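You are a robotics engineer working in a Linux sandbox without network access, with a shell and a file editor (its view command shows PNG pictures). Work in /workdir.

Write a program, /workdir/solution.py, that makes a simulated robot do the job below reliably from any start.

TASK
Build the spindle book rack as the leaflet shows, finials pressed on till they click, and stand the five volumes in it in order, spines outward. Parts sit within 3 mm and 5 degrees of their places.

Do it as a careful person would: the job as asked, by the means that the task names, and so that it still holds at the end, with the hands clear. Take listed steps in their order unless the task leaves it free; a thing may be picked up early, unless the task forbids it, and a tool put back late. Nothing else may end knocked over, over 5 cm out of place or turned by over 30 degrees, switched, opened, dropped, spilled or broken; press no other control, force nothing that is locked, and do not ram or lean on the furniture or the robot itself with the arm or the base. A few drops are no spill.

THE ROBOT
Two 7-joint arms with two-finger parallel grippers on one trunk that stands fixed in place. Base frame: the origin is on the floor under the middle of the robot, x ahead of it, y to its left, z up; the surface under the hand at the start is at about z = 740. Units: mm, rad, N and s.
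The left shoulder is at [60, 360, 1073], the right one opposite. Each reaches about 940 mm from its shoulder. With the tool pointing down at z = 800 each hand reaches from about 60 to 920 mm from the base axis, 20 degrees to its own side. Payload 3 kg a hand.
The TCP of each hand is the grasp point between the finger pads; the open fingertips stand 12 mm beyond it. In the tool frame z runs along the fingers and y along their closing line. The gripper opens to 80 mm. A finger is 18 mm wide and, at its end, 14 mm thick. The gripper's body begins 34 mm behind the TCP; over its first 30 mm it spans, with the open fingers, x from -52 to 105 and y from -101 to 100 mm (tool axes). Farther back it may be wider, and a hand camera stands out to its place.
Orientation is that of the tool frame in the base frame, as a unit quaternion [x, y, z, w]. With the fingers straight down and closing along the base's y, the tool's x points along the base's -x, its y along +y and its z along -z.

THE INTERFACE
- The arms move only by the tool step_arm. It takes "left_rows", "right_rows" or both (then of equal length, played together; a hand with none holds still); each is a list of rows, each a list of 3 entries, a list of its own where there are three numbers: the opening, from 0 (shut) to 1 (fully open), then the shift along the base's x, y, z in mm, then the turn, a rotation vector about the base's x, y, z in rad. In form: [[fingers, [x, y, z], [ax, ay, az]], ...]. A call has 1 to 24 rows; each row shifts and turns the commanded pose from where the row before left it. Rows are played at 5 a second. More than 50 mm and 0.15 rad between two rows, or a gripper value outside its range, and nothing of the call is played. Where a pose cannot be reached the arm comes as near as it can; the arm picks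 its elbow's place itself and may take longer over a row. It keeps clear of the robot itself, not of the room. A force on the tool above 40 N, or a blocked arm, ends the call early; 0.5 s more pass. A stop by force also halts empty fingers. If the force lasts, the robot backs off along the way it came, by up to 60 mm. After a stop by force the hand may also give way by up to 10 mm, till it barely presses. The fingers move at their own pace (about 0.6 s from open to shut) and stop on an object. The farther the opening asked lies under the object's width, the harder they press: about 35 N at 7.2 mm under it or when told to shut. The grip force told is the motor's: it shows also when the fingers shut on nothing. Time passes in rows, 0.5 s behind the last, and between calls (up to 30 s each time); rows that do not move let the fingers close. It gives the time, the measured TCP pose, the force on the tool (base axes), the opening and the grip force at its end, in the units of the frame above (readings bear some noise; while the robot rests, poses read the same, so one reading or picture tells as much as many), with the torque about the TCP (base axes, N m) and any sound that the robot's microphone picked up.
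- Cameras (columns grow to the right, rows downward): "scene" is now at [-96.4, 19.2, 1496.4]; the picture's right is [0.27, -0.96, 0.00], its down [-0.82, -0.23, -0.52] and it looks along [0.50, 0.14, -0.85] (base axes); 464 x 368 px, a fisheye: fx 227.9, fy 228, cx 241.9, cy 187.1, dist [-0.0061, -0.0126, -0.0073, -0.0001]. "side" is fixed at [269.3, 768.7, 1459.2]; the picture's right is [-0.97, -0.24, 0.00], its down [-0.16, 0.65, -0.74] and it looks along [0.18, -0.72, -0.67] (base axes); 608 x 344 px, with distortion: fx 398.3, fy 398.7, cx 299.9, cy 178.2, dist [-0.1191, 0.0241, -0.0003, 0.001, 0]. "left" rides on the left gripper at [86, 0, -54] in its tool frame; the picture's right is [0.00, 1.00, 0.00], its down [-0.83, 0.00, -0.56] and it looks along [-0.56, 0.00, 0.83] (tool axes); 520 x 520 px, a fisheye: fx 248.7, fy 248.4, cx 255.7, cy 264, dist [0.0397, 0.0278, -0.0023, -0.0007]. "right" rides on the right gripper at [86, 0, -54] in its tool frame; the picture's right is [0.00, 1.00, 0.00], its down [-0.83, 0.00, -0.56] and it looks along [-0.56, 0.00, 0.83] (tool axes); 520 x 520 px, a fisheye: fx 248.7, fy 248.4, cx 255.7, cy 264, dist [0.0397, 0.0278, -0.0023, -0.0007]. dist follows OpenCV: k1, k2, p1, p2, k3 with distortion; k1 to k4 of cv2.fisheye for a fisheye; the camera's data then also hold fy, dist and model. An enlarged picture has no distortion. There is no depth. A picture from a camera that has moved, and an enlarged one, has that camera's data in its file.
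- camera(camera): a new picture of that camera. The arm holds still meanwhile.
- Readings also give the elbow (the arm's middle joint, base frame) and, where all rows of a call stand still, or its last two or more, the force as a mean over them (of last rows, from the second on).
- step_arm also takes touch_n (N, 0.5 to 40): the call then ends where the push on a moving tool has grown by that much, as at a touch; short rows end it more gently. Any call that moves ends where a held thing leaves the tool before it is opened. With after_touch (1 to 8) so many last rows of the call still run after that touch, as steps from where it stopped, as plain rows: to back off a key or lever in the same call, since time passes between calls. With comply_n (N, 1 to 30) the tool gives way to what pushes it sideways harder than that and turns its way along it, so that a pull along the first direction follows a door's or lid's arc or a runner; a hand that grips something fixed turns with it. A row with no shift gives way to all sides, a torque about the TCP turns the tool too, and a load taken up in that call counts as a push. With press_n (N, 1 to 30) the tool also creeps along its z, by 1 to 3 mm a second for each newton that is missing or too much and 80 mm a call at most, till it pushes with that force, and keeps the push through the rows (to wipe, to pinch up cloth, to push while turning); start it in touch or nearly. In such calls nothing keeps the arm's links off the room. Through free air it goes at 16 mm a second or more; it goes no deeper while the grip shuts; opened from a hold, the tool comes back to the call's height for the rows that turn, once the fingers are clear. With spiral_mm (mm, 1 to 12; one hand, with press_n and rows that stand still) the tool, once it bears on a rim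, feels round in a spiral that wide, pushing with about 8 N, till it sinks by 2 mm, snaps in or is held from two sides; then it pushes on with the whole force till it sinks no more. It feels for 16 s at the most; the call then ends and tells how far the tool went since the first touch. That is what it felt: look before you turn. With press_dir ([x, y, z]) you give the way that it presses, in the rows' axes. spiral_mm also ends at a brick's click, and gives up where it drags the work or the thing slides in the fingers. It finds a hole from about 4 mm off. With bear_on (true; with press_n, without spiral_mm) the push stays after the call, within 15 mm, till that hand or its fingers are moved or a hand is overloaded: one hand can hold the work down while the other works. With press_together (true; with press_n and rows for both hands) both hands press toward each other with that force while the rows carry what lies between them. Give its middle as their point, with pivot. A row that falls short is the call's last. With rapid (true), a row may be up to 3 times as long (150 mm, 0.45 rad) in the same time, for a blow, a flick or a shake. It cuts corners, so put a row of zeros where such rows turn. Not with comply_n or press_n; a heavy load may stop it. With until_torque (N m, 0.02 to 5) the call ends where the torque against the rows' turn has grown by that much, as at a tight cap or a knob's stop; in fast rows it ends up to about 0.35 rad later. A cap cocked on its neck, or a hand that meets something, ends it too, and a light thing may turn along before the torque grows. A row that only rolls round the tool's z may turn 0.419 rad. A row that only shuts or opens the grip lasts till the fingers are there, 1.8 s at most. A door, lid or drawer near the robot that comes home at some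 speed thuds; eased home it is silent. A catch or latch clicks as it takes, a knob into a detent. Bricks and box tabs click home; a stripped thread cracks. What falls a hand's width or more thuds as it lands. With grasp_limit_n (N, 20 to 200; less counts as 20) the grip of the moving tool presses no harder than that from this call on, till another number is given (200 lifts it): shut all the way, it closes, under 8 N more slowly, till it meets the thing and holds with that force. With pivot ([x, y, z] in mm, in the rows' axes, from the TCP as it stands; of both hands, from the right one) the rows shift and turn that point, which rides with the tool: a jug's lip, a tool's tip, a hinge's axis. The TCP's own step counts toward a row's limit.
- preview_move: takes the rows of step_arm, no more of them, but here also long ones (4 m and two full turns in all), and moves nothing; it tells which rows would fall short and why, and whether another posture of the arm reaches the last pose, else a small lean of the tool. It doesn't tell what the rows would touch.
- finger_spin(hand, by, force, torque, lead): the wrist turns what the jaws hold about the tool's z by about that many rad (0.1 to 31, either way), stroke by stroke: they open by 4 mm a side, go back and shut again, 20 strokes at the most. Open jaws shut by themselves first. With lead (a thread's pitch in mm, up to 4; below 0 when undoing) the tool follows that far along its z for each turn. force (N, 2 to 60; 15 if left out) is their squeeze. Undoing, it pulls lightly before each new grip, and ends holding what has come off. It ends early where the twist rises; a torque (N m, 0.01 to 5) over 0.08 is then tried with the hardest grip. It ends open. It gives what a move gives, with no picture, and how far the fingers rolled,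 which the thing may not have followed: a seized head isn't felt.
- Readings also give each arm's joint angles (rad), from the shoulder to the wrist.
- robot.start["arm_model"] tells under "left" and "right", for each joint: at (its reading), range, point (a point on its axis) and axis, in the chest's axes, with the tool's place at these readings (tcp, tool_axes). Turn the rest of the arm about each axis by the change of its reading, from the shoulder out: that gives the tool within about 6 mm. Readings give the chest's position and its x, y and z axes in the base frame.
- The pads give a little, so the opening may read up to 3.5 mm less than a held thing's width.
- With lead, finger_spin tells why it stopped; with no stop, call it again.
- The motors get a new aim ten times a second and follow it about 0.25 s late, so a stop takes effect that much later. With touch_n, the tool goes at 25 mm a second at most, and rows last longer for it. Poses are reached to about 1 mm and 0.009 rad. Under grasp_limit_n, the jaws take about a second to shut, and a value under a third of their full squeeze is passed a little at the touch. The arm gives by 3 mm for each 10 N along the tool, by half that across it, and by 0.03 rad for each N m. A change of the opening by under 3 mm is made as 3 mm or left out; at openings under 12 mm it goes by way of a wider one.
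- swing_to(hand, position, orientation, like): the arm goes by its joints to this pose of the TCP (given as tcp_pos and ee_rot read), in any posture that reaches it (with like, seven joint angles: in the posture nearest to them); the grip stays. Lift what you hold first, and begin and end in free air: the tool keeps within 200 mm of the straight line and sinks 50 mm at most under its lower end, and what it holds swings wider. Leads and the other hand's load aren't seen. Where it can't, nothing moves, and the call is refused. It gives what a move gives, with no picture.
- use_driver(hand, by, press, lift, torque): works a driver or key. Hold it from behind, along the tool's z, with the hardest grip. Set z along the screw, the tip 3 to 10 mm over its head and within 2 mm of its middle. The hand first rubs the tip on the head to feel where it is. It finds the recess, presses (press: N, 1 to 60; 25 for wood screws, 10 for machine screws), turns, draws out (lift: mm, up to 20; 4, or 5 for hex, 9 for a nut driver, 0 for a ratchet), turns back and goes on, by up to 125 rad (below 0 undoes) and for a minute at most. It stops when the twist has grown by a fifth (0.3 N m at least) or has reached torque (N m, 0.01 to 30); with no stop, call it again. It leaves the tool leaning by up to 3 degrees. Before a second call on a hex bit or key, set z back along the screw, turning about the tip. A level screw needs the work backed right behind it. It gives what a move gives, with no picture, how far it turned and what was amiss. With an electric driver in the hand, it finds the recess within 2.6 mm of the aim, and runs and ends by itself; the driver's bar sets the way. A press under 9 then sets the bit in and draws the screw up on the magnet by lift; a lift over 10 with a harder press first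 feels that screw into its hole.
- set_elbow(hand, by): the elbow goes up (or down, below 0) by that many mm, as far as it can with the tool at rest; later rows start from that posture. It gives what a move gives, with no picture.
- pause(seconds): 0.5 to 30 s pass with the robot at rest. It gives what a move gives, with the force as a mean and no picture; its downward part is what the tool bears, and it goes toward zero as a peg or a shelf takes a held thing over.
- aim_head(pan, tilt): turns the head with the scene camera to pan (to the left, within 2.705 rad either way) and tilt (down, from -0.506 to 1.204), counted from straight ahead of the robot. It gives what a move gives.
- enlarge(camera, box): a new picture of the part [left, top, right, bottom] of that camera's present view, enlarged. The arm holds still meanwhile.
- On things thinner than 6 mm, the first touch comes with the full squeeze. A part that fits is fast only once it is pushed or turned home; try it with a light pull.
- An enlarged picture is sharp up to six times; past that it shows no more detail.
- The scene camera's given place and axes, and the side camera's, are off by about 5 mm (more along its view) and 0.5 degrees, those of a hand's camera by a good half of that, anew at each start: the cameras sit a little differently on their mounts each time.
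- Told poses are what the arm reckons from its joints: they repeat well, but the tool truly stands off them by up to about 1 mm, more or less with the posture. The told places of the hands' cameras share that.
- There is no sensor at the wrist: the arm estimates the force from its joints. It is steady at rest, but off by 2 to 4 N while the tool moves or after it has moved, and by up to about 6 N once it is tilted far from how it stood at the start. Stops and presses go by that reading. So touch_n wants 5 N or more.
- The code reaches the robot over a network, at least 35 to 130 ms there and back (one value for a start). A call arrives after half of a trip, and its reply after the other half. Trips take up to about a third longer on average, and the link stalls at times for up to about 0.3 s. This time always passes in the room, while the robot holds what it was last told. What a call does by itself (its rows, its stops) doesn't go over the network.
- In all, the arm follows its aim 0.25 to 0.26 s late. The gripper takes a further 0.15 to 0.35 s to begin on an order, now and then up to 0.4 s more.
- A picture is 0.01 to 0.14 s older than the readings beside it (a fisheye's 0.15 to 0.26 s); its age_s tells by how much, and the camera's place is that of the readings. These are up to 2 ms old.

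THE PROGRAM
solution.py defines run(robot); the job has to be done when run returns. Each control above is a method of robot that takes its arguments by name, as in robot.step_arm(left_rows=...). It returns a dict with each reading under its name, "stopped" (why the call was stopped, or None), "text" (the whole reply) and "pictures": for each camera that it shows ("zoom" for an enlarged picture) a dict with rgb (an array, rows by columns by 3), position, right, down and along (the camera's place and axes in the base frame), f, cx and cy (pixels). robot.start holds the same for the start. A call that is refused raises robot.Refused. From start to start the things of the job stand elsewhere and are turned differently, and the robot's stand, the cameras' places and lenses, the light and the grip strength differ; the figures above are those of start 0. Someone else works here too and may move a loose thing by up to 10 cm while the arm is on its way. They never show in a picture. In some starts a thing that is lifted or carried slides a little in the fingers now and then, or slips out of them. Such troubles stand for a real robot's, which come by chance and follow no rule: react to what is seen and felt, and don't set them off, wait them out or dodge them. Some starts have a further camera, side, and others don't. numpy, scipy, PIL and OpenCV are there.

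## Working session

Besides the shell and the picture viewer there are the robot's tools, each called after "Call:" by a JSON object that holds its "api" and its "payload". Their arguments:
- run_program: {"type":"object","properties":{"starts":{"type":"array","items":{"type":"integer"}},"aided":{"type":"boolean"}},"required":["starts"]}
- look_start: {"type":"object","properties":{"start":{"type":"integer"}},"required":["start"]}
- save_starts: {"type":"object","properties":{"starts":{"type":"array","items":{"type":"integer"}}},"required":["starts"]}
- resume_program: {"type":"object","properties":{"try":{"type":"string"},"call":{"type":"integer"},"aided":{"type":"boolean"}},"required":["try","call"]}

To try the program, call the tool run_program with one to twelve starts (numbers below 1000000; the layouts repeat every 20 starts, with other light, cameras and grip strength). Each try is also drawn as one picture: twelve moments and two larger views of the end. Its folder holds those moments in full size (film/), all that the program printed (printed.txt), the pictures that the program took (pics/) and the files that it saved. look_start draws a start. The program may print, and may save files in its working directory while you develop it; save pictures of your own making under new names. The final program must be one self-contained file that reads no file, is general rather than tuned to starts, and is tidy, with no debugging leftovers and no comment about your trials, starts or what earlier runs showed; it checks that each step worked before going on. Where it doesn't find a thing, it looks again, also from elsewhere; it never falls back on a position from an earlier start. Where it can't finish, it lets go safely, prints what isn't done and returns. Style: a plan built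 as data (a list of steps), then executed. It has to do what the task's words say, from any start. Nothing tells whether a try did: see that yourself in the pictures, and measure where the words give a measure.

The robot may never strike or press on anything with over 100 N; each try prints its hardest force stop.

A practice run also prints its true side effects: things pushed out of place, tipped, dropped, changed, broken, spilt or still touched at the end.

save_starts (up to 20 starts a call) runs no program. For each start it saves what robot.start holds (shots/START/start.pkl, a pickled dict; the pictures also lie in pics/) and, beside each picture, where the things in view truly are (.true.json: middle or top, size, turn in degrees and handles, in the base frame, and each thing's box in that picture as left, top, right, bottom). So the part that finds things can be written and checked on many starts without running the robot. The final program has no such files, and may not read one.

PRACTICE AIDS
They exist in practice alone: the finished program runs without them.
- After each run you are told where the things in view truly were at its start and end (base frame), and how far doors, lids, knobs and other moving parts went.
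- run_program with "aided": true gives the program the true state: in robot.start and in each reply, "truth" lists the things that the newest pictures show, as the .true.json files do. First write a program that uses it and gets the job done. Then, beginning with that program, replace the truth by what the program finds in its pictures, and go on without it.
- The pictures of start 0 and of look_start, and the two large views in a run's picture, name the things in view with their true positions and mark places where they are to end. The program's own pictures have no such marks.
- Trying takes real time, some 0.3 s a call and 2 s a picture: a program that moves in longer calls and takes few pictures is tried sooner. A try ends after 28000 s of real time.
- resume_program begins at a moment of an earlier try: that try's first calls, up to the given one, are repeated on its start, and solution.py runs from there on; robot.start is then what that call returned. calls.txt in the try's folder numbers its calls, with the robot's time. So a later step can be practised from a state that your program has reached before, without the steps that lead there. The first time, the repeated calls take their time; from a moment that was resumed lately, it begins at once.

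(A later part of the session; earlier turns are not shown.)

```bash
cd /workdir/dev/src; cat 45_* 50_* 52_*
```

```text
class Trouble(Exception):
    """A step did not go as planned."""


class Hand:
    """One arm with its gripper and camera."""

    def __init__(self, robot, name):
        self.robot, self.name = robot, name
        self.kinematics = Kinematics(robot.start["arm_model"][name], np.array(robot.start["chest position"]))
        self.side = self.kinematics.side
        self.home = pointing((160, 720 * self.side, 1020), 75 * self.side)
        self.other_arm = Boxes.spanning((-115, 480, -104, 104, 1000, 1550), (-80, 80, -80, 80, 700, 1000)).at(
            flat(60, -360 * self.side, 0, -60 * self.side))  # when it is parked
        self.read(robot.start)
        self.opening = min(self.gap, 80.0)
        self.lens = robot.start["pictures"][name]
        self.mount = inverse(self.pose) @ camera_pose(self.lens)  # the camera's pose in the tool's frame
        self.clicks = 0  # how many it has heard
        self.setbacks = []  # tool poses at which it came to grief, each with how much to shun it
        self.load = None  # the thing in the jaws
        self.held = None  # its pose in the tool's frame
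        self.width = 0.0  # of what the jaws were last shut on
        self.source = None  # the way back to where it was taken

    def read(self, reply):
        self.reply = reply
        self.pose = frame(reply[self.name + "_tcp_pos"], Rotation.from_quat(reply[self.name + "_ee_rot"]).as_matrix())
        self.gap = reply[self.name + "_finger_gap"]
        self.force = np.array(reply[self.name + "_contact_force"])
        self.angles = np.array(reply[self.name + "_joint angles"])

    def rows(self, poses):
        """The rows that lead through these poses, counted from where the tool truly is."""
        return {self.name + "_rows": [
            [self.opening / 80, (where(b) - where(a)).tolist(), rotvec(b[:3, :3] @ a[:3, :3].T).tolist()]
            for a, b in zip([self.pose, *poses], poses)]}

    def reaches(self, poses):
        """Whether the robot itself expects to get through these poses."""
        some = poses[::-(len(poses) // 24 + 1)][::-1]
        return "fall short" not in self.robot.preview_move(**self.rows(some))["text"]

    def play(self, poses, **options):
        """Goes through the poses, one a row. Gives the reason for a stop, if there was one."""
        for first in range(0, len(poses), 24):
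            some = poses[first:first + 24]
            self.read(self.robot.step_arm(**self.rows(some), **options))
            self.clicks += any(sound in str(self.reply.get("heard")) for sound in ("snap", "click"))
            if self.reply["stopped"]:
                return self.reply["stopped"]
            if "out of reach" in self.reply["text"] and distance(self.pose, some[-1]) + angle(self.pose, some[-1]) > 4:
                self.give_up(poses[-1], f"the {self.name} arm does not reach that far")
        return None

    def give_up(self, pose, reason, cost=np.inf):
        self.setbacks.append((pose, cost))
        raise Trouble(reason)

    def line(self, goal, step=25.0, **options):
        return self.play(self.kinematics.between(self.pose, goal, step) + [goal], **options)

    def rise(self, by, step=15.0):
        return self.line(shift(z=by) @ self.pose, step)

    def set_fingers(self, opening, **options):
        self.opening = float(np.clip(opening, 0, 80))
        self.play([self.pose], **options)

    def posture(self):
        """The joint angles that the planning counts on for the present pose."""
        return self.kinematics.solve(self.pose)[0][0]

    def strays(self):
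        return abs(self.angles - self.posture())[2] > 0.5

    def lift_elbow(self):
        self.read(self.robot.set_elbow(hand=self.name, by=400))

    def swing_back(self):
        """Takes the posture that is counted on; meanwhile the tool leaves its place a little."""
        with contextlib.suppress(self.robot.Refused):
            self.read(self.robot.swing_to(hand=self.name, position=where(self.pose).tolist(), like=self.posture().tolist(),
                                          orientation=self.reply[self.name + "_ee_rot"]))

    def body(self):
        """The room that the hand takes, with its load, in the tool's frame."""
        body = PALM + fingers(max(self.gap, self.opening))
        return body + self.load.kind.shape.boxes.at(self.held) if self.load else body

    def upright_at(self, position):
        """A pose at or near this position that points down as steeply as the arm's reach allows."""
        poses = np.array([pointing(position + ahead * X, 0, tilt)
                          for ahead in (0, 40, -40, 80, -80, 160, -160) for tilt in (0, -10, -20, -30)])
        return poses[np.argmax(self.kinematics.solve(poses)[1] > 0.15)]

    def look(self, points=None):
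        """A new view, enlarged to these points if there are any. It also shows how the load sits."""
        self.read(self.robot.pause(seconds=0.5))  # pictures lag, so the arm must have come to rest
        if points is None:
            picture = self.robot.camera(camera=self.name)["pictures"][self.name]
        else:
            spots = pixels(self.lens, apply(inverse(self.pose @ self.mount), points))
            size = self.lens["rgb"].shape[1::-1]
            middle, half = (spots.max(0) + spots.min(0)) / 2, np.maximum(np.ptp(spots, axis=0) / 2, 40)
            low = np.clip(middle - half, 0, np.subtract(size, 80))
            box = [*low, *np.clip(middle + half, low + 80, size)]
            picture = self.robot.enlarge(camera=self.name, box=[float(v) for v in box])["pictures"]["zoom"]
        view = View(picture, self.pose, self.mount, (PALM[:1].grown(-1) + fingers(self.gap).grown(0.5)).at(self.pose))
        if self.load:
            self.measure_load(view)
            view.blinds += self.load.kind.shape.boxes.grown(1).at(self.load.pose)
        return view

    def load_pose(self):
        return self.pose @ self.held

    def grips(self):
        return -3.5 < self.gap - self.width < 2

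    def measure_load(self, view):
        """Finds how the load sits in the jaws: it may have slid along them and turned about their closing line."""
        shape = self.load.kind.shape
        if shape is FINIAL:
            pivot, spread = self.held @ BALL, (3, 0.7, 2, 2.5, 6, 0)
            starts = [turn(Y, swing) for swing in (0, -15, 15)]
        else:
            pivot, spread = np.eye(4), (1.5, 0.3, 2.5, 0.3, 2, 0.3)
            starts = [shift(*-slide * self.pose[2, :3] * (1, 0, 1)) for slide in (0, 6, 12, 18)]
        before = self.pose @ pivot
        found = refit(shape.at(inverse(pivot) @ self.held), before, [view], spread, starts)
        change = inverse(before) @ found.pose
        if shape is FINIAL:  # only its size tells how far it is from the camera, and not well
            change[0, 3] *= abs(change[0, 3] - 1) > 3
        if found.support > GLIMPSED and (view.enlarged or shape is not FINIAL):
            self.held = pivot @ change @ inverse(pivot) @ self.held
        self.load.pose = self.load_pose()


# ---------------------------------------------------------------- what is known of the table

@dataclass(eq=False)
class Thing:
    """A part, where it was last seen, and its seat once it is in the rack."""
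    part: str
    pose: np.ndarray
    seat: Seat = None

    @property
    def kind(self):
        return KINDS[self.part]


class World:
    def __init__(self):
        self.rack = None
        self.leaflet = None
        self.things = []
        self.holders = Shape(Boxes())
        self.places = {}  # where parts stand in each holder
        self.backdrop = Boxes()
        self.spots = np.zeros((0, 2))

    def seated(self, seat):
        return next((thing for thing in self.things if thing.seat is seat), None)

    def loose(self, part=None):
        return [thing for thing in self.things if not thing.seat and part in (None, thing.part)]

    def lying(self):
        """The loose parts that lie on the table itself."""
        return [thing for thing in self.loose() if thing.kind.shape.boxes.lowest(thing.pose) < TABLE + 3]

    def missing(self, part):
        return sum(seat.part == part for seat in SEATS) - sum(thing.part == part for thing in self.things)

    def move_rack(self, pose):
        self.rack = pose
        for thing in self.things:
            if thing.seat:
                thing.pose = pose @ thing.seat.pose

    def rack_shape(self):
        return Shape.joined([BASE] + [thing.kind.shape.at(thing.seat.pose) for thing in self.things if thing.seat])

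    def solids(self, which, but, rack):
        """The boxes or the cores of all that stands on the table, but for some things or the base."""
        solids = [getattr(thing.kind.shape, which).at(thing.pose) for thing in self.things
                  if thing not in but and (rack or not thing.seat)]
        if rack and self.rack is not None and BASE not in but:
            solids.append(getattr(BASE, which).at(self.rack))
        return sum(solids, getattr(self.holders, which))

    def obstacles(self, *but, rack=True):
        return self.solids("boxes", but, rack) + self.backdrop

    def screens(self, *but, rack=True):
        return self.solids("cores", but, rack)

    def bears(self, boxes, poses):
        """For each pose, whether these boxes would lie well on the table top."""
        corners = (poses[:, :2, :3] @ boxes.corners()[::2].T + poses[:, :2, 3:]).swapaxes(1, 2)
        return KDTree(self.spots).query(corners)[0].max(-1) < 36

    def before(self, seat, rack, spare=None):
        """The world as it will be when this seat's turn comes, with the rack at that pose and one thing spared."""
        world = copy.copy(self)
        world.things = [thing if thing is spare else copy.copy(thing) for thing in self.things]
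        for earlier in SEATS[:SEATS.index(seat)]:
            free = [thing for thing in world.loose(earlier.part) if thing is not spare]
            if free and not world.seated(earlier):
                free[0].seat = earlier
        world.move_rack(rack)
        return world


# ---------------------------------------------------------------- finding things

HALF_TURNS = (np.eye(4), shift(0, -16) @ turn(Z, 180), turn(Z, 180))  # the base looks much alike after these
WHOLE_TABLE = np.array([(200, -700), (950, 620)])


def around(pose, reach):
    return where(pose)[:2] + np.array([[-reach], [reach]])


def find_rack(world, views, region, doubt=1.0):
    """The rack, as far as it is built, in that region; doubt is how far the cameras' places may be off."""
    shape = world.rack_shape()
    spread = (3 * doubt, 3 * doubt, doubt, 0, 0, 1.5)
    poses = [match.pose @ turned for match in scan(shape, views, *region, count=3) for turned in HALF_TURNS]
    poses += [] if world.rack is None else [world.rack]
    found = best(fit(shape, pose, views, spread, world.screens(rack=False)) for pose in poses)
    return Match(flat(*where(found.pose)[:2], TABLE, heading(found.pose)), found.support)


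def calibrate_camera(hand, rack, base_views, finger_views):
    """Finds where the hand's camera truly sits, from how it shows the finger pads and the level base."""
    mount = hand.mount

    def pads(error):
        return [(view, PADS[side], inverse(error @ mount) @ shift(y=side * gap / 2), Boxes())
                for view, gap in finger_views for side in (-1, 1)]

    offset = shift(*adjust(lambda unknowns: pads(shift(*unknowns)), np.full(3, 3.5))[0])
    poses = []
    for view in base_views:
        view.set_mount(offset @ mount)
        found = best(fit(BASE, rack @ turned, [view], (5, 5, 1.5, 0, 0, 1.5)) for turned in HALF_TURNS)
        poses.append(flat(*where(found.pose)[:2], TABLE, heading(found.pose)))

    def staging(unknowns):
        error = nudge(unknowns[:6]) @ offset
        return pads(error) + [(view, BASE, inverse(view.tool @ error @ mount) @ pose @ flat(*own), view.blinds)
                              for view, pose, own in zip(base_views, poses, unknowns[6:].reshape(-1, 4))]

    unknowns, support = adjust(staging, np.r_[[0.7] * 3, [0.006] * 3, [1.5, 1.5, 0.5, 0.4] * len(base_views)])
    hand.mount = nudge(unknowns[:6]) @ offset @ mount
    return Match(poses[-1] @ flat(*unknowns[-4:] * (1, 1, 0, 1)), support)


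def find_backdrop(world, views):
    """The leaflet behind the rack and the wall behind the leaflet."""
    x, y, _ = where(world.rack)
    leaflet = best(fit(LEAFLET, shift(x + dx, y + dy, TABLE), views[:2], (12, 12, 0, 0, 0, 1), world.screens())
                   for dx in range(70, 260, 30) for dy in range(-120, 121, 30))
    leaflet = best(fit(LEAFLET, leaflet.pose @ shift(dx, dy), views, (3, 3, 0.5, 0, 0, 1), world.screens())
                   for dx in (-6, 0, 6) for dy in range(-18, 19, 6))
    if leaflet.support < SEEN:
        raise Trouble("the leaflet is not to be seen")
    wall = fit(WALL, leaflet.pose @ shift(100), views, (6, 0, 0, 0, 0, 0), world.screens())
    world.leaflet = leaflet.pose
    world.backdrop = (LEAFLET.boxes.at(leaflet.pose)
                      + WALL.boxes.at(wall.pose if wall.support > SEEN else leaflet.pose @ shift(85)))


def find_holder(world, views, name):
    """Adds a holder to the world, and gives the poses of the parts in it."""
    holder, part, places = HOLDERS[name]
    shape = sum((part.at(place) for place in places), holder)
    found = best(fit(shape, match.pose, views, (3, 3, 0, 0, 0, 2), world.screens())
                 for match in scan(shape, views, *WHOLE_TABLE, 360 if name == "volume" else 180, 3))
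    if found.support < 0.4:
        raise Trouble(f"the {name}s are not to be seen")
    world.holders += holder.at(found.pose)
    world.places[name] = [found.pose @ place for place in places]
    return world.places[name]


def tint(views, points, screens):
    """The redness and yellowness at each of the points, by the views that show it; not a number if none does."""
    shown = np.array([view.shows(points, screens) for view in views])[..., None]
    total = (shown * [view.colour(points)[:, 1:] for view in views]).sum(0)
    return total / np.where(shown.any(0), shown.sum(0), np.nan)


def name_volumes(world, views, poses, table):
    """Tells the volumes at these poses apart by the colours of their covers."""
    screens = sum((BOOK.cores.at(pose) for pose in poses), world.screens())
    cover = np.array([(x, y, z) for x in (-12, 12) for y in range(-40, 41, 20) for z in range(90, 136, 15)]
                     + [(x, -50, z) for x in (-8, 8) for z in range(90, 136, 15)])
    hues = unit(np.array([np.nanmedian(tint(views, apply(pose, cover), screens), 0) for pose in poses]) - table + (0.07, 0.15))
    likeness = hues @ np.array(list(COVERS.values()))[:, 1:].T
    order = max(itertools.permutations(COVERS), key=lambda order: sum(
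        likeness[k, list(COVERS).index(colour)] for k, colour in enumerate(order)))
    return [Thing(colour + " volume", pose) for colour, pose in zip(order, poses)]


def seam(pose, views, screens):
    """How plainly the fine line shows that parts the lap of a short rail at this pose from its body."""
    points = apply(pose, [[(x, y, 14) for y in range(-6, 7)] for x in np.arange(43.5, 50.6, 0.25)])
    profiles = [view.colour(points)[..., 0].mean(1) for view in views if view.shows(points[::7, ::4], screens).all()]
    return sum(max(0.0, (np.minimum(p[:-16], p[16:]) - p[8:-8]).max()) for p in profiles) / max(len(profiles), 1)


def match_resting(shape, pose, views, screens):
    """The best fit of a shape that rests about there. A finial may point any way, a short rail either way."""
    middle = shift(*shape.boxes.at(pose).middle())
    rest = inverse(middle) @ pose
    yaws = range(0, 360, 30 if shape is FINIAL else 180 if shape is SHORT_RAIL else 360)
    spread = (3, 3, 0, 0, 0, 10) if shape is FINIAL else (3, 3, 0.5 * views[0].enlarged, 0, 0, 2)
    found = max((fit(shape.at(rest), middle @ turn(Z, yaw), views, spread, screens) for yaw in yaws), key=lambda match:
                match.support + (3 * seam(match.pose @ rest, views, screens) if shape is SHORT_RAIL else 0))
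    return Match(found.pose @ rest, found.support)


def find_loose(world, views, part, region, count):
    """Adds up to count more parts of this kind, lying free in the region, to the world."""
    kind = KINDS[part]
    found = []
    for match in scan(kind.shape.at(kind.rest), views, *region, 360 if kind.shape is FINIAL else 180, count + 5):
        if match.support > 0.25 and kind.shape.boxes.gaps(match.pose @ kind.rest, world.obstacles())[0] > -6:
            close = match_resting(kind.shape, match.pose @ kind.rest, views, world.screens())
            found.append(Match(close.pose, (2 * close.support + match.support) / 3))
    added = []
    for match in sorted(found, key=lambda match: -match.support):
        if match.support > SEEN and len(added) < count and kind.shape.boxes.gaps(match.pose, world.obstacles())[0] > -4:
            added.append(Thing(part, match.pose))
            world.things.append(added[-1])
    return added


def find_missing(world, views):
    """Looks for the parts that are not accounted for: in the holders, in the next empty seat and on the table."""
    due = next((seat for seat in SEATS if not world.seated(seat)), None)
    for part, kind in KINDS.items():
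        places = [(place, None) for place in world.places.get(part.split()[-1], ())]
        places += [(world.rack @ due.pose, due)] if due and due.part == part else []
        for place, seat in places:
            if world.missing(part) and all(distance(thing.pose, place) > 10 for thing in world.things):
                found = (fit(kind.shape, place, views, (1, 1, 2, 0, 0, 1), world.screens()) if seat else
                         match_resting(kind.shape, place, views, world.screens()))
                if found.support > SEEN:
                    world.things.append(Thing(part, found.pose, seat))
        if world.missing(part) and kind.rest is not None:
            find_loose(world, views, part, WHOLE_TABLE, world.missing(part))


def table_tint(world, views):
    """The table's own redness and yellowness, as it shows before the rack."""
    points = where(world.rack) + [(x, y, 0) for x in range(-220, -90, 12) for y in range(-300, 100, 12)]
    return np.nanmedian(tint(views, points, world.screens()), 0)


def find_spots(world, views, table):
    """A grid of places where the table top goes on for a good way all round."""
    grid = np.moveaxis(np.mgrid[200:950:15, -700:400:15], 0, -1).astype(float)
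    points = np.c_[grid.reshape(-1, 2), np.full(grid[..., 0].size, TABLE)]
    wooden = tint(views, points, world.screens())[:, 1] > table[1] - 0.07
    top = (wooden | (world.obstacles().distances(points).min(1) < 20)).reshape(grid.shape[:2]).astype(np.uint8)
    top = cv2.erode(cv2.morphologyEx(top, cv2.MORPH_CLOSE, np.ones((3, 3))), np.ones((7, 7)), borderValue=0)
    world.spots = grid[::2, ::2][top[::2, ::2] > 0]
```

```bash
cd /workdir/dev/src; cat 55_*
```

```text
# ---------------------------------------------------------------- planning

TAKE_PLAY, LEAVE_PLAY = 9.0, 6.0  # how much wider than the part the jaws stand to take it and to leave it
LOOK_RISE = 40.0
HOOK_PLAY = 3.0
CLEAR_HEIGHTS = (TABLE + 155, TABLE + 200)  # over the rack, and over the books in it


@dataclass
class Way:
    """One way to take a part or to leave it, with the tool's pose for that."""
    cost: float
    hand: Hand = None
    grip: Grip = None
    tool: np.ndarray = None
    target: np.ndarray = None
    release: float = 0.0


NO_WAY = Way(np.inf)


def cheapest(ways):
    return min(ways, key=lambda way: way.cost, default=NO_WAY)


def rate(hand, tools, opening, obstacles):
    """How awkward each of these tool poses is when it is reached from straight above; infinite if it cannot be."""
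    shape, tools = tools.shape[:-2], tools.reshape(-1, 4, 4)
    body, obstacles = PALM + fingers(opening), obstacles + hand.other_arm
    costs = np.where(body.lowest(tools) > TABLE - 1, 0.0, np.inf)
    for pose, cost in hand.setbacks:
        turned = np.degrees(length(tools[:, :3, :3] - pose[:3, :3]).max(1))
        apart = np.maximum(turned, length(tools[:, :2, 3] - pose[:2, 3]))
        costs += np.where(apart < 10, cost, np.where(apart < 35, min(cost, 6) / 2, 0))
    for lift in (0, 15, 30, 45, 65, 90):
        open_ = np.isfinite(costs)
        gaps = body.gaps(shift(z=lift) @ tools[open_], obstacles, 12.0)
        costs[open_] = np.maximum(costs[open_], np.where(gaps > 2, (12 - gaps) ** 2 / 20, np.inf))
    for lift in (0, 140):
        open_ = np.isfinite(costs)
        if open_.any():
            angles, spare = hand.kinematics.solve(shift(z=lift) @ tools[open_])
            gaps = hand.kinematics.link_gaps(angles, obstacles)
            strain = (20 * np.maximum(0.55 - spare, 0) ** 2 + 0.1 * (angles[:, 4] ** 2 + angles[:, 6] ** 2)
                      + np.maximum(35 - gaps, 0) / 20)
            costs[open_] += np.where((spare > 0.1) & (gaps > 8), strain, np.inf)
    return (costs + length(tools[:, :2, 3] - hand.kinematics.shoulder[:2]) / 400).reshape(shape)


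def rate_grips(hand, grips, places, play, obstacles):
    """The tool's pose for each grip on a part at each of the places, and how awkward it is."""
    tools = np.array([places @ grip.pose for grip in grips])
    costs, widths = np.zeros(tools.shape[:-2]), np.array([grip.width for grip in grips])
    for width in set(widths):
        costs[widths == width] = rate(hand, tools[widths == width], min(width + play, 80), obstacles)
    return tools, costs


def ways_to_take(world, hand, thing, poses=None, grips=None):
    """For each grip, the best way to take the thing where it is; or, for each of other poses, those ways."""
    kind, grips = thing.kind, grips or thing.kind.grips
    places = np.array([thing.pose] if poses is None else poses)
    turns = kind.turns() if places[0, 2, 2] > 0.7 else np.eye(4)[None]
    tools, costs = rate_grips(hand, grips, places[:, None] @ turns, TAKE_PLAY, world.obstacles(thing))
    ways = [[Way(cost.min() + grip.cost, hand, grip, tool[cost.argmin()], place)
             for grip, cost, tool in zip(grips, costs[:, k], tools[:, k])] for k, place in enumerate(places)]
    return ways[0] if poses is None else ways


def ways_to_seat(world, hand, seat, thing=None, grips=None):
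    """For each grip, the best way to let a part down into its seat."""
    kind, grips = KINDS[seat.part], grips or KINDS[seat.part].grips
    targets = world.rack @ seat.pose @ kind.turns()
    lifts = np.array([shift(z=release) for release in kind.releases])
    yielding = map(world.seated, VOLUME_SEATS if seat in VOLUME_SEATS else ())
    tools, costs = rate_grips(hand, grips, lifts[:, None] @ targets, LEAVE_PLAY, world.obstacles(thing, *yielding))
    costs += 0.15 * np.array(kind.releases)[:, None]
    best = [np.unravel_index(cost.argmin(), cost.shape) for cost in costs]
    return [Way(cost[i, j], hand, grip, tool[i, j], targets[j], kind.releases[i])
            for grip, cost, tool, (i, j) in zip(grips, costs, tools, best)]


def fingertips(tilt):
    """The tool's pose with the lowest edge of its fingertips level with the origin."""
    return pointing((0, 0, 9 * abs(np.sin(np.radians(tilt)))), 0, tilt) @ shift(z=-12)


def way_to_touch(hands, tools, opening, obstacles, motion=np.eye(4)):
    """The best of these tool poses, for a hand that is then to follow the motion."""
    tools = np.array(tools)
    leans = np.degrees(np.arccos(np.clip(-tools[:, 2, 2], -1, 1)))
    ways = []
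    for hand in hands:
        costs = rate(hand, np.array([tools, motion @ tools]), opening, obstacles).max(0) + leans / 5
        ways.append(Way(costs.min(), hand, Grip(np.eye(4), opening), tools[costs.argmin()]))
    return cheapest(ways)


def way_to_press(world, hands, thing):
    """The best way to set the shut fingers on the top of a thing."""
    boxes = thing.kind.shape.boxes.at(thing.pose)
    top = [*boxes.middle()[:2], boxes.corners()[:, 2].max()]
    tools = [flat(*top, yaw) @ fingertips(tilt) for yaw in range(0, 360, 15) for tilt in (0, -10, -20, -30)]
    return way_to_touch(hands, tools, 0, world.obstacles(thing))


def hooks(edge, depth, play):
    """Tool poses with the fingers that deep behind an edge, whose x points away from the thing, and leaning over it."""
    return [edge @ flat(play + depth * np.tan(lean) + 9 * np.cos(lean), 0, -depth, yaw) @ fingertips(sign * np.degrees(lean))
            for yaw, sign in ((0, -1), (180, 1)) for lean in np.radians(range(0, 51, 5))]


def top_edges(thing):
    """A frame on each upper edge of the box round a thing, with x outward, and the edge's length."""
    axis = min(thing.pose[:3, :3].T, key=lambda axis: abs(axis[2]))
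    for yaw in range(0, 360, 90):
        facing = turn(Z, np.degrees(np.arctan2(axis[1], axis[0])) + yaw)
        x, y, z = thing.kind.shape.boxes.at(inverse(facing) @ thing.pose).corners().T
        yield facing @ shift(x.max(), (y.max() + y.min()) / 2, z.max()), np.ptp(y)


def take_costs(world, hands, thing, poses):
    """How awkward it is to take the thing at each of these poses, by any grip."""
    grips = [*thing.kind.grips, *thing.kind.other_grips]
    return np.min([[cheapest(ways).cost for ways in ways_to_take(world, hand, thing, poses, grips)] for hand in hands], 0)


def can_take(world, hands, thing):
    return take_costs(world, hands, thing, [thing.pose])[0] < np.inf


def way_to_push(world, hands, thing):
    """How to push a thing over the table to where it can be taken."""
    boxes, obstacles = thing.kind.shape.boxes, world.obstacles(thing)
    tight = min(4.0, boxes.gaps(thing.pose, obstacles)[0] - 1)
    ways = []
    for edge, span in top_edges(thing) if thing in world.lying() else ():
        goals = np.array([shift(*-far * edge[:3, 0]) @ thing.pose for far in range(10, 170, 10)])
        goals = goals[np.minimum.accumulate(boxes.gaps(goals, obstacles)) > tight]
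        good = world.bears(boxes, goals) & (take_costs(world, hands, thing, goals) < 12) if len(goals) else []
        goal = next((goal for goal, before, there in zip(goals[1:], good, good[1:]) if before and there), None)
        for depth, play in ((10, 3), (6, 1.5), (3, 0)) if goal is not None else ():
            way = way_to_touch(hands, hooks(edge, depth, play), float(np.clip(span - 40, 0, 80)), obstacles,
                               goal @ inverse(thing.pose))
            way.cost, way.target = way.cost + distance(goal, thing.pose) / 20 + 30 / depth, goal
            ways.append(way)
    return cheapest(ways)


def far_side(rack):
    """The rack's frame, turned such that its y points away from the robot."""
    return rack if rack[0, 1] > 0 else rack @ turn(Z, 180)


def way_to_draw(world, hands, goal):
    """The best way to set the open fingers behind the base, to draw it to goal."""
    tools = hooks(far_side(world.rack) @ flat(0, 72.6, 34, 90), 13, HOOK_PLAY)
    return way_to_touch(hands, tools, 80, world.obstacles(BASE), goal @ inverse(world.rack))


def direct_way(world, hands, thing, seat):
    """The best way to take the thing such that the same grip also seats it."""
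    ways = []
    for hand in hands:
        takes = [way for way in ways_to_take(world, hand, thing) if way.cost < np.inf]
        if takes:
            for take, leave in zip(takes, ways_to_seat(world, hand, seat, thing, [way.grip for way in takes])):
                take.cost += leave.cost
                ways.append(take)
    return cheapest(ways)


def detour(world, later, hands, thing, seat):
    """How to take the thing now and where to leave it, so that in the later world it can be taken and seated."""
    kind = thing.kind
    takes, seatings = [], []
    for hand in hands:
        ways = ways_to_take(world, hand, thing, grips=[*kind.grips, *kind.other_grips])
        takes += sorted(ways, key=lambda way: way.cost)[:2]
        seatings += sorted(ways_to_seat(later, hand, seat, thing), key=lambda way: way.cost)[:2]
    takes, seatings = ([way for way in ways if way.cost < np.inf] for ways in (takes, seatings))
    if not (takes and seatings) or kind.rest is None:
        return NO_WAY, NO_WAY
    yaws = np.arange(0, max(kind.period, 180) if kind.rest[2, 2] > 0.7 else 360, 30)
    spots = world.spots[np.argsort(length(world.spots - where(later.rack)[:2] + (220, 0)))]
    poses = np.array([flat(*spot, TABLE, yaw) @ kind.rest for spot in spots for yaw in yaws])
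    poses = poses[kind.shape.boxes.gaps(poses, world.obstacles(thing) + later.obstacles(thing)) > 38]
    poses = poses[world.bears(kind.shape.boxes, poses)]
    for first in range(0, len(poses), 120):
        some = poses[first:first + 120]
        onward = np.min([[ways[0].cost + way.cost for ways in ways_to_take(later, way.hand, thing, some, [way.grip])]
                         for way in seatings], 0)
        pairs = [(take.cost + leave.cost + cost, take, leave) for take in takes
                 for (leave,), cost in zip(ways_to_take(world, take.hand, thing, some, [take.grip]), onward)]
        cost, take, leave = min(pairs, key=lambda pair: pair[0])
        if cost < np.inf:
            return take, leave
    return NO_WAY, NO_WAY


def rack_path(start, goal):
    """Poses of the rack as it slides from start to goal."""
    count = int(distance(start, goal) / 5 + angle(start, goal)) + 1
    return np.array([flat(*(where(start) + share * (where(goal) - where(start))),
                          heading(start) + share * wrap(heading(goal) - heading(start)))
                     for share in np.arange(1, count + 1) / count])


def first_seat(world, thing):
    return next(seat for seat in SEATS if seat.part == thing.part and not world.seated(seat))


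def roomy_pose(world, hands):
    """A pose of the rack, near the present one, at which the hands have room at every empty seat and loose part."""
    fixed = world.holders.boxes + world.backdrop
    tight = min(5.0, BASE.boxes.gaps(world.rack, fixed)[0] - 1)
    empty = sorted((seat for seat in SEATS if not world.seated(seat)), key=lambda seat: seat.part != "long rail")
    due = min(empty, key=SEATS.index)

    def gettable(thing, pose):
        now = world.before(due, pose, thing)
        return (can_take(now, hands, thing) or can_take(world.before(first_seat(world, thing), pose, thing), hands, thing)
                or way_to_push(now, hands, thing).cost < np.inf)

    def roomy(seat, pose, limit):
        limit += 4 * (seat.part != "long rail")
        return any(cheapest(ways_to_seat(world.before(seat, pose), hand, seat)).cost < limit for hand in hands)

    far = far_side(world.rack)
    moves = {(ahead * drift, -ahead, 0, np.clip(-wrap(heading(far), 90), -1, 1) * ahead * twist)
             for ahead in range(0, 190, 10) for drift in (0, -0.2, 0.2) for twist in (0, 0.1)}
    poses = [far @ flat(*move) @ inverse(far) @ world.rack for move in sorted(moves, key=lambda move: np.abs(move) @ (4, 1, 0, 4))]
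    poses = [pose for pose in poses if BASE.boxes.gaps(rack_path(world.rack, pose), fixed).min() >= tight]
    trapped = [thing for thing in world.lying() if not gettable(thing, world.rack) and gettable(thing, shift(z=-1000))]
    for freed, limit in itertools.product((trapped, []), (6.0, np.inf)):
        for pose in poses:
            if all(gettable(thing, pose) for thing in freed) and all(roomy(seat, pose, limit) for seat in empty):
                return pose
    raise Trouble("there is no room for the hands at the rack")


def routes(hand, goal, obstacles, front):
    """Ways from where the hand is to goal, as legs of poses: up, across and down, turning well short of x = front."""
    between, body = hand.kinematics.between, hand.body()

    def raised(pose, height):
        return shift(z=max(0.0, height - body.lowest(pose))) @ pose

    def drawn_back(pose, back):
        return shift(min(0.0, front - back - pose[0, 3])) @ pose

    def free(legs, margins):
        poses = np.array([pose for leg in legs for pose in leg])
        if any((body.gaps(np.array(leg), obstacles) < margin).any() for leg, margin in zip(legs, margins)):
            return False
        angles, spare = hand.kinematics.solve(poses)
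        return spare.min() > 0.02 and hand.kinematics.link_gaps(angles, obstacles).min() > 0

    start = hand.pose
    tight = min(10.0, body.gaps(np.array([start, goal]), obstacles).min() - 1)
    legs = [between(start, goal, 15)]
    if distance(start, goal) < 70 and angle(start, goal) < 25 and free(legs, [tight]):
        yield legs
    for margin, back, height in itertools.product((20, 6), (-1000, 130, 200, 270), CLEAR_HEIGHTS):
        over = [raised(start, height), raised(goal, height)]
        stops = [over[0], drawn_back(over[0], back), drawn_back(over[1], back), over[1]]
        across = [raised(pose, height) for a, b in zip(stops, stops[1:]) for pose in between(a, b, 35)]
        legs = [between(start, over[0], 25), across, between(over[1], goal, 20)]
        if free(legs, [min(tight, 0), min(margin, body.gaps(np.array(over), obstacles).min() - 1), min(tight, 0)]):
            yield legs
```

```bash
cd /workdir/dev/src; sed -n 1,260p 60_*
```

```text
# ---------------------------------------------------------------- doing the job

TRIES = 10


class Job:
    def __init__(self, robot):
        self.robot = robot
        self.hands = [Hand(robot, "right"), Hand(robot, "left")]
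        self.world = World()

    # ------------------------------------------------------------ moving

    def straighten(self, hand):
        """Brings an arm whose elbow has strayed back into its usual posture, as far as there is room for that."""
        if hand.strays():
            hand.lift_elbow()
        if hand.strays():
            body, obstacles = hand.body(), self.world.obstacles(hand.load)
            up = shift(z=max(0.0, CLEAR_HEIGHTS[1] - body.lowest(hand.pose)))
            swing = up @ hand.kinematics.forward(np.linspace(hand.angles, hand.posture(), 12))[0]
            if body.gaps(swing, obstacles).min() > 30 and hand.reaches([up @ hand.pose]):
                hand.line(up @ hand.pose)
                hand.swing_back()

    def move(self, hand, goal):
        """Brings the hand to goal by a free way."""
        front = self.world.leaflet[0, 3] if self.world.leaflet is not None else np.inf
        for legs in routes(hand, goal, self.world.obstacles(hand.load) + hand.other_arm, front):
            if len(legs) == 1 or hand.reaches(sum(legs, [])):
                break
        else:
            hand.give_up(goal, f"the {hand.name} hand finds no free way")
        stopped = (hand.play([pose for leg in legs[:-1] for pose in leg + leg[-1:]])
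                   or distance(hand.pose, goal) + angle(hand.pose, goal) > 3 and hand.line(goal, 20, touch_n=12))
        if stopped:
            hand.give_up(goal, f"the {hand.name} hand was stopped on its way", 5)

    def park(self, hand):
        if distance(hand.pose, hand.home) > 20:
            self.straighten(hand)
            self.move(hand, hand.home)
            self.straighten(hand)

    def travel(self, hand, goal):
        """Brings the hand to goal, with the other one out of its way."""
        self.park(self.hands[hand is self.hands[0]])
        self.straighten(hand)
        self.move(hand, goal)

    def look_from(self, hand, x, y, z):
        self.travel(hand, hand.upright_at((x, y, z)))
        return hand.look()

    # ------------------------------------------------------------ looking round

    def find_base(self):
        hand = self.hands[0]
        for x, y in ((400, -40), (520, 60), (400, 200), (520, -200)):
            found = find_rack(self.world, [self.look_from(hand, x, y, 1080)], WHOLE_TABLE, 2.5)
            if found.support > SEEN:
                self.world.rack = found.pose
                return
        raise Trouble("the base is not to be seen")

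    def calibrate(self, hand):
        x, y, _ = where(self.world.rack)
        base_views, finger_views = [], []
        for dx, dy, z, opening in ((-130, 90, 1000, 80), (-30, 10, 970, 24)):
            hand.set_fingers(opening)
            self.travel(hand, hand.upright_at((x + dx, y + dy * hand.side, z)))
            base_views.append(hand.look(BASE.boxes.grown(15).at(self.world.rack).corners()))
            finger_views.append((hand.look(fingers(hand.gap)[::3].grown(8).at(hand.pose).corners()), hand.gap))
        found = calibrate_camera(hand, self.world.rack, base_views, finger_views)
        if found.support < 0.65:
            raise Trouble(f"the {hand.name} camera could not be calibrated")
        self.world.rack = found.pose

    def tour(self, hand):
        """Views of the hand's side of the table."""
        x, y, _ = where(self.world.rack)
        hand.set_fingers(80)
        stations = ([(-20, 20), (-130, 90), (-10, 260), (-240, 150)] if hand.side > 0 else
                    [(-20, -20), (-130, -90), (-10, -250), (-20, -440), (-200, -420), (-240, -150)])
        return [self.look_from(hand, x + dx, y + dy, 1000) for dx, dy in stations]

    def survey(self):
        world = self.world = World()
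        self.find_base()
        tours = []
        for hand in self.hands:
            self.calibrate(hand)
            tours.append(self.tour(hand))
        right, left = tours
        for part in ("divider", "spindle"):
            world.things += [Thing(part, pose) for pose in find_holder(world, right, part)]
        world.things += name_volumes(world, left, find_holder(world, left, "volume"), table_tint(world, left))
        find_backdrop(world, right[:3] + left[:2])
        find_missing(world, right + left)
        find_spots(world, right + left, table_tint(world, right + left))

    def look_round(self):
        """Checks all that is known of the loose parts, and looks for those that are missing."""
        world = self.world
        views = [view for hand in self.hands for view in self.tour(hand)]
        for thing in world.loose():
            if fit(thing.kind.shape, thing.pose, views, (1.5, 1.5, 1.5, 1, 1, 1), world.screens(thing)).support < GLIMPSED:
                world.things.remove(thing)
        find_missing(world, views)

    def recover(self):
        """Gets the hands clear after a trouble, and finds out how things stand."""
        world = self.world
        for hand in self.hands:
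            if hand.load and not hand.grips():
                world.things.remove(hand.load)
                hand.load = None
            if not hand.load and hand.opening == 0:
                hand.set_fingers(hand.gap + TAKE_PLAY)
            if hand.body().gaps(hand.pose, world.obstacles(hand.load))[0] < 10:
                hand.rise(LOOK_RISE)
        if len(world.spots) and any(map(world.missing, KINDS)) and not any(hand.load for hand in self.hands):
            self.look_round()

    def attempt(self, step, *arguments):
        """Does a step of the plan; after a trouble it takes stock and tries again."""
        for hand in self.hands:
            hand.setbacks.clear()
        for count in range(1, TRIES + 1):
            try:
                if count > 1:
                    self.recover()
                return step(self, *arguments)
            except (Trouble, self.robot.Refused):
                if count == TRIES:
                    raise

    # ------------------------------------------------------------ taking and leaving

    def sight(self, hand, thing):
        """Measures a thing from close by."""
        shape = thing.kind.shape
        view = hand.look(shape.boxes.grown(12).at(thing.pose).corners())
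        found = match_resting(shape, thing.pose, [view], self.world.screens(thing))
        if found.support < SEEN:
            if not thing.seat:
                self.world.things.remove(thing)
            raise Trouble(f"the {thing.part} is not where it was")
        thing.pose = found.pose

    def approach(self, thing, way, opening):
        """Brings the hand close over a thing, and gives the way's tool pose for where the thing is then seen."""
        hand, planned = way.hand, thing.pose
        hand.set_fingers(opening)
        self.travel(hand, shift(z=LOOK_RISE) @ way.tool)
        self.sight(hand, thing)
        tool = thing.pose @ inverse(planned) @ way.tool
        if distance(tool, way.tool) > 5 or angle(tool, way.tool) > 12:
            raise Trouble(f"the {thing.part} lies otherwise than it did")
        hand.line(shift(z=25) @ tool)
        return tool

    def grasp(self, thing, way):
        """Shuts the jaws on a thing where it stands."""
        hand = way.hand
        tool = self.approach(thing, way, way.grip.width + TAKE_PLAY)
        if hand.line(tool, 8, touch_n=8):
            hand.give_up(tool, f"the fingers met something on their way to the {thing.part}", 3)
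        hand.width = way.grip.width
        hand.set_fingers(0)
        if not hand.grips():
            hand.give_up(tool, f"the jaws missed the {thing.part}", 3)

    def take(self, thing, way):
        hand = way.hand
        self.grasp(thing, way)
        held = inverse(hand.pose) @ thing.pose
        centre = (inverse(hand.pose) @ thing.pose @ way.grip.pose)[1, 3]
        hand.load, hand.held = thing, shift(y=-centre) @ held
        hand.source = Way(0.0, hand, tool=hand.pose, target=thing.pose)
        if hand.rise(25, 8) or not hand.grips():
            raise Trouble(f"the {thing.part} did not come along")

    def let_go(self, hand):
        thing = hand.load
        thing.pose, hand.load = hand.load_pose(), None
        hand.set_fingers(hand.width + LEAVE_PLAY)
        hand.rise(LOOK_RISE)
        return thing

    def set_down(self, way):
        hand = way.hand
        self.travel(hand, shift(z=25) @ way.tool)
        hand.line(shift(z=-1) @ way.tool, 4, touch_n=6)
        thing = self.let_go(hand)
        thing.pose = way.target
        self.sight(hand, thing)

    def relocate(self, thing, take, leave):
        self.take(thing, take)
        self.set_down(leave)

    def empty_hands(self):
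        for hand in self.hands:
            if hand.load:
                self.set_down(hand.source)

    # ------------------------------------------------------------ the rack

    def measure_rack(self, views, about=np.eye(4), enough=GLIMPSED):
        """Fits the rack to the views, most closely at the pose about in its own frame; gives whether it is there."""
        world = self.world
        found = fit(world.rack_shape().at(inverse(about)), world.rack @ about, views, (2, 2, 0.6, 0, 0, 0.8),
                    world.screens(rack=False))
        if found.support > enough:
            world.move_rack(found.pose @ inverse(about))
        return found.support > enough

    def watch_rack(self, hand):
        """Looks whether the rack stands where it stood, and else for where it has gone."""
        world, before = self.world, self.world.rack
        views = [hand.look()]
        if not self.measure_rack(views, enough=SEEN):
            found = find_rack(world, views, around(before, 130))
            for dx, dy in ((-130, 0), (-40, 100), (-40, -100)):
                if found.support < (GLIMPSED if distance(found.pose, before) < 5 else SEEN):
                    views.append(self.look_from(hand, *where(before)[:2] + (dx, dy), 1080))
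                    found = find_rack(world, views, around(before, 130))
            if found.support < GLIMPSED:
                raise Trouble("the rack is not to be seen")
            world.move_rack(found.pose)
        return len(views) == 1 and distance(before, world.rack) < 5 and angle(before, world.rack) < 2

    def draw_rack(self, goal):
        world = self.world
        way = way_to_draw(world, self.hands, goal)
        if way.cost == np.inf:
            raise Trouble("there is no room for the fingers behind the base")
        hand, hook = way.hand, inverse(world.rack) @ way.tool
        hand.set_fingers(80)
        self.travel(hand, shift(z=100) @ way.tool)
        if not self.watch_rack(hand):
            raise Trouble("the rack is not where it was")
        self.move(hand, shift(z=25) @ world.rack @ hook)
        if hand.line(world.rack @ hook, 5, touch_n=8):
            raise Trouble("the fingers met something behind the base")
        tools = rack_path(world.rack, shift(-HOOK_PLAY - 6) @ goal) @ hook
        hand.play(list(tools), touch_n=35)
        world.move_rack(shift(HOOK_PLAY + 5) @ flat(*where(hand.pose @ inverse(hook))[:2], TABLE, heading(goal)))
        hand.line(shift(HOOK_PLAY + 2) @ hand.pose)
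        hand.rise(100)
        self.watch_rack(hand)

    def push(self, thing, way):
        """Pushes a thing over the table with the fingers behind it."""
        hand, motion = way.hand, way.target @ inverse(thing.pose)
        tool = self.approach(thing, way, way.grip.width)
        hand.line(tool, 3, touch_n=6)
        if hand.pose[2, 3] > tool[2, 3] + 2.5:
            hand.give_up(tool, f"the fingers did not get behind the {thing.part}", 3)
```

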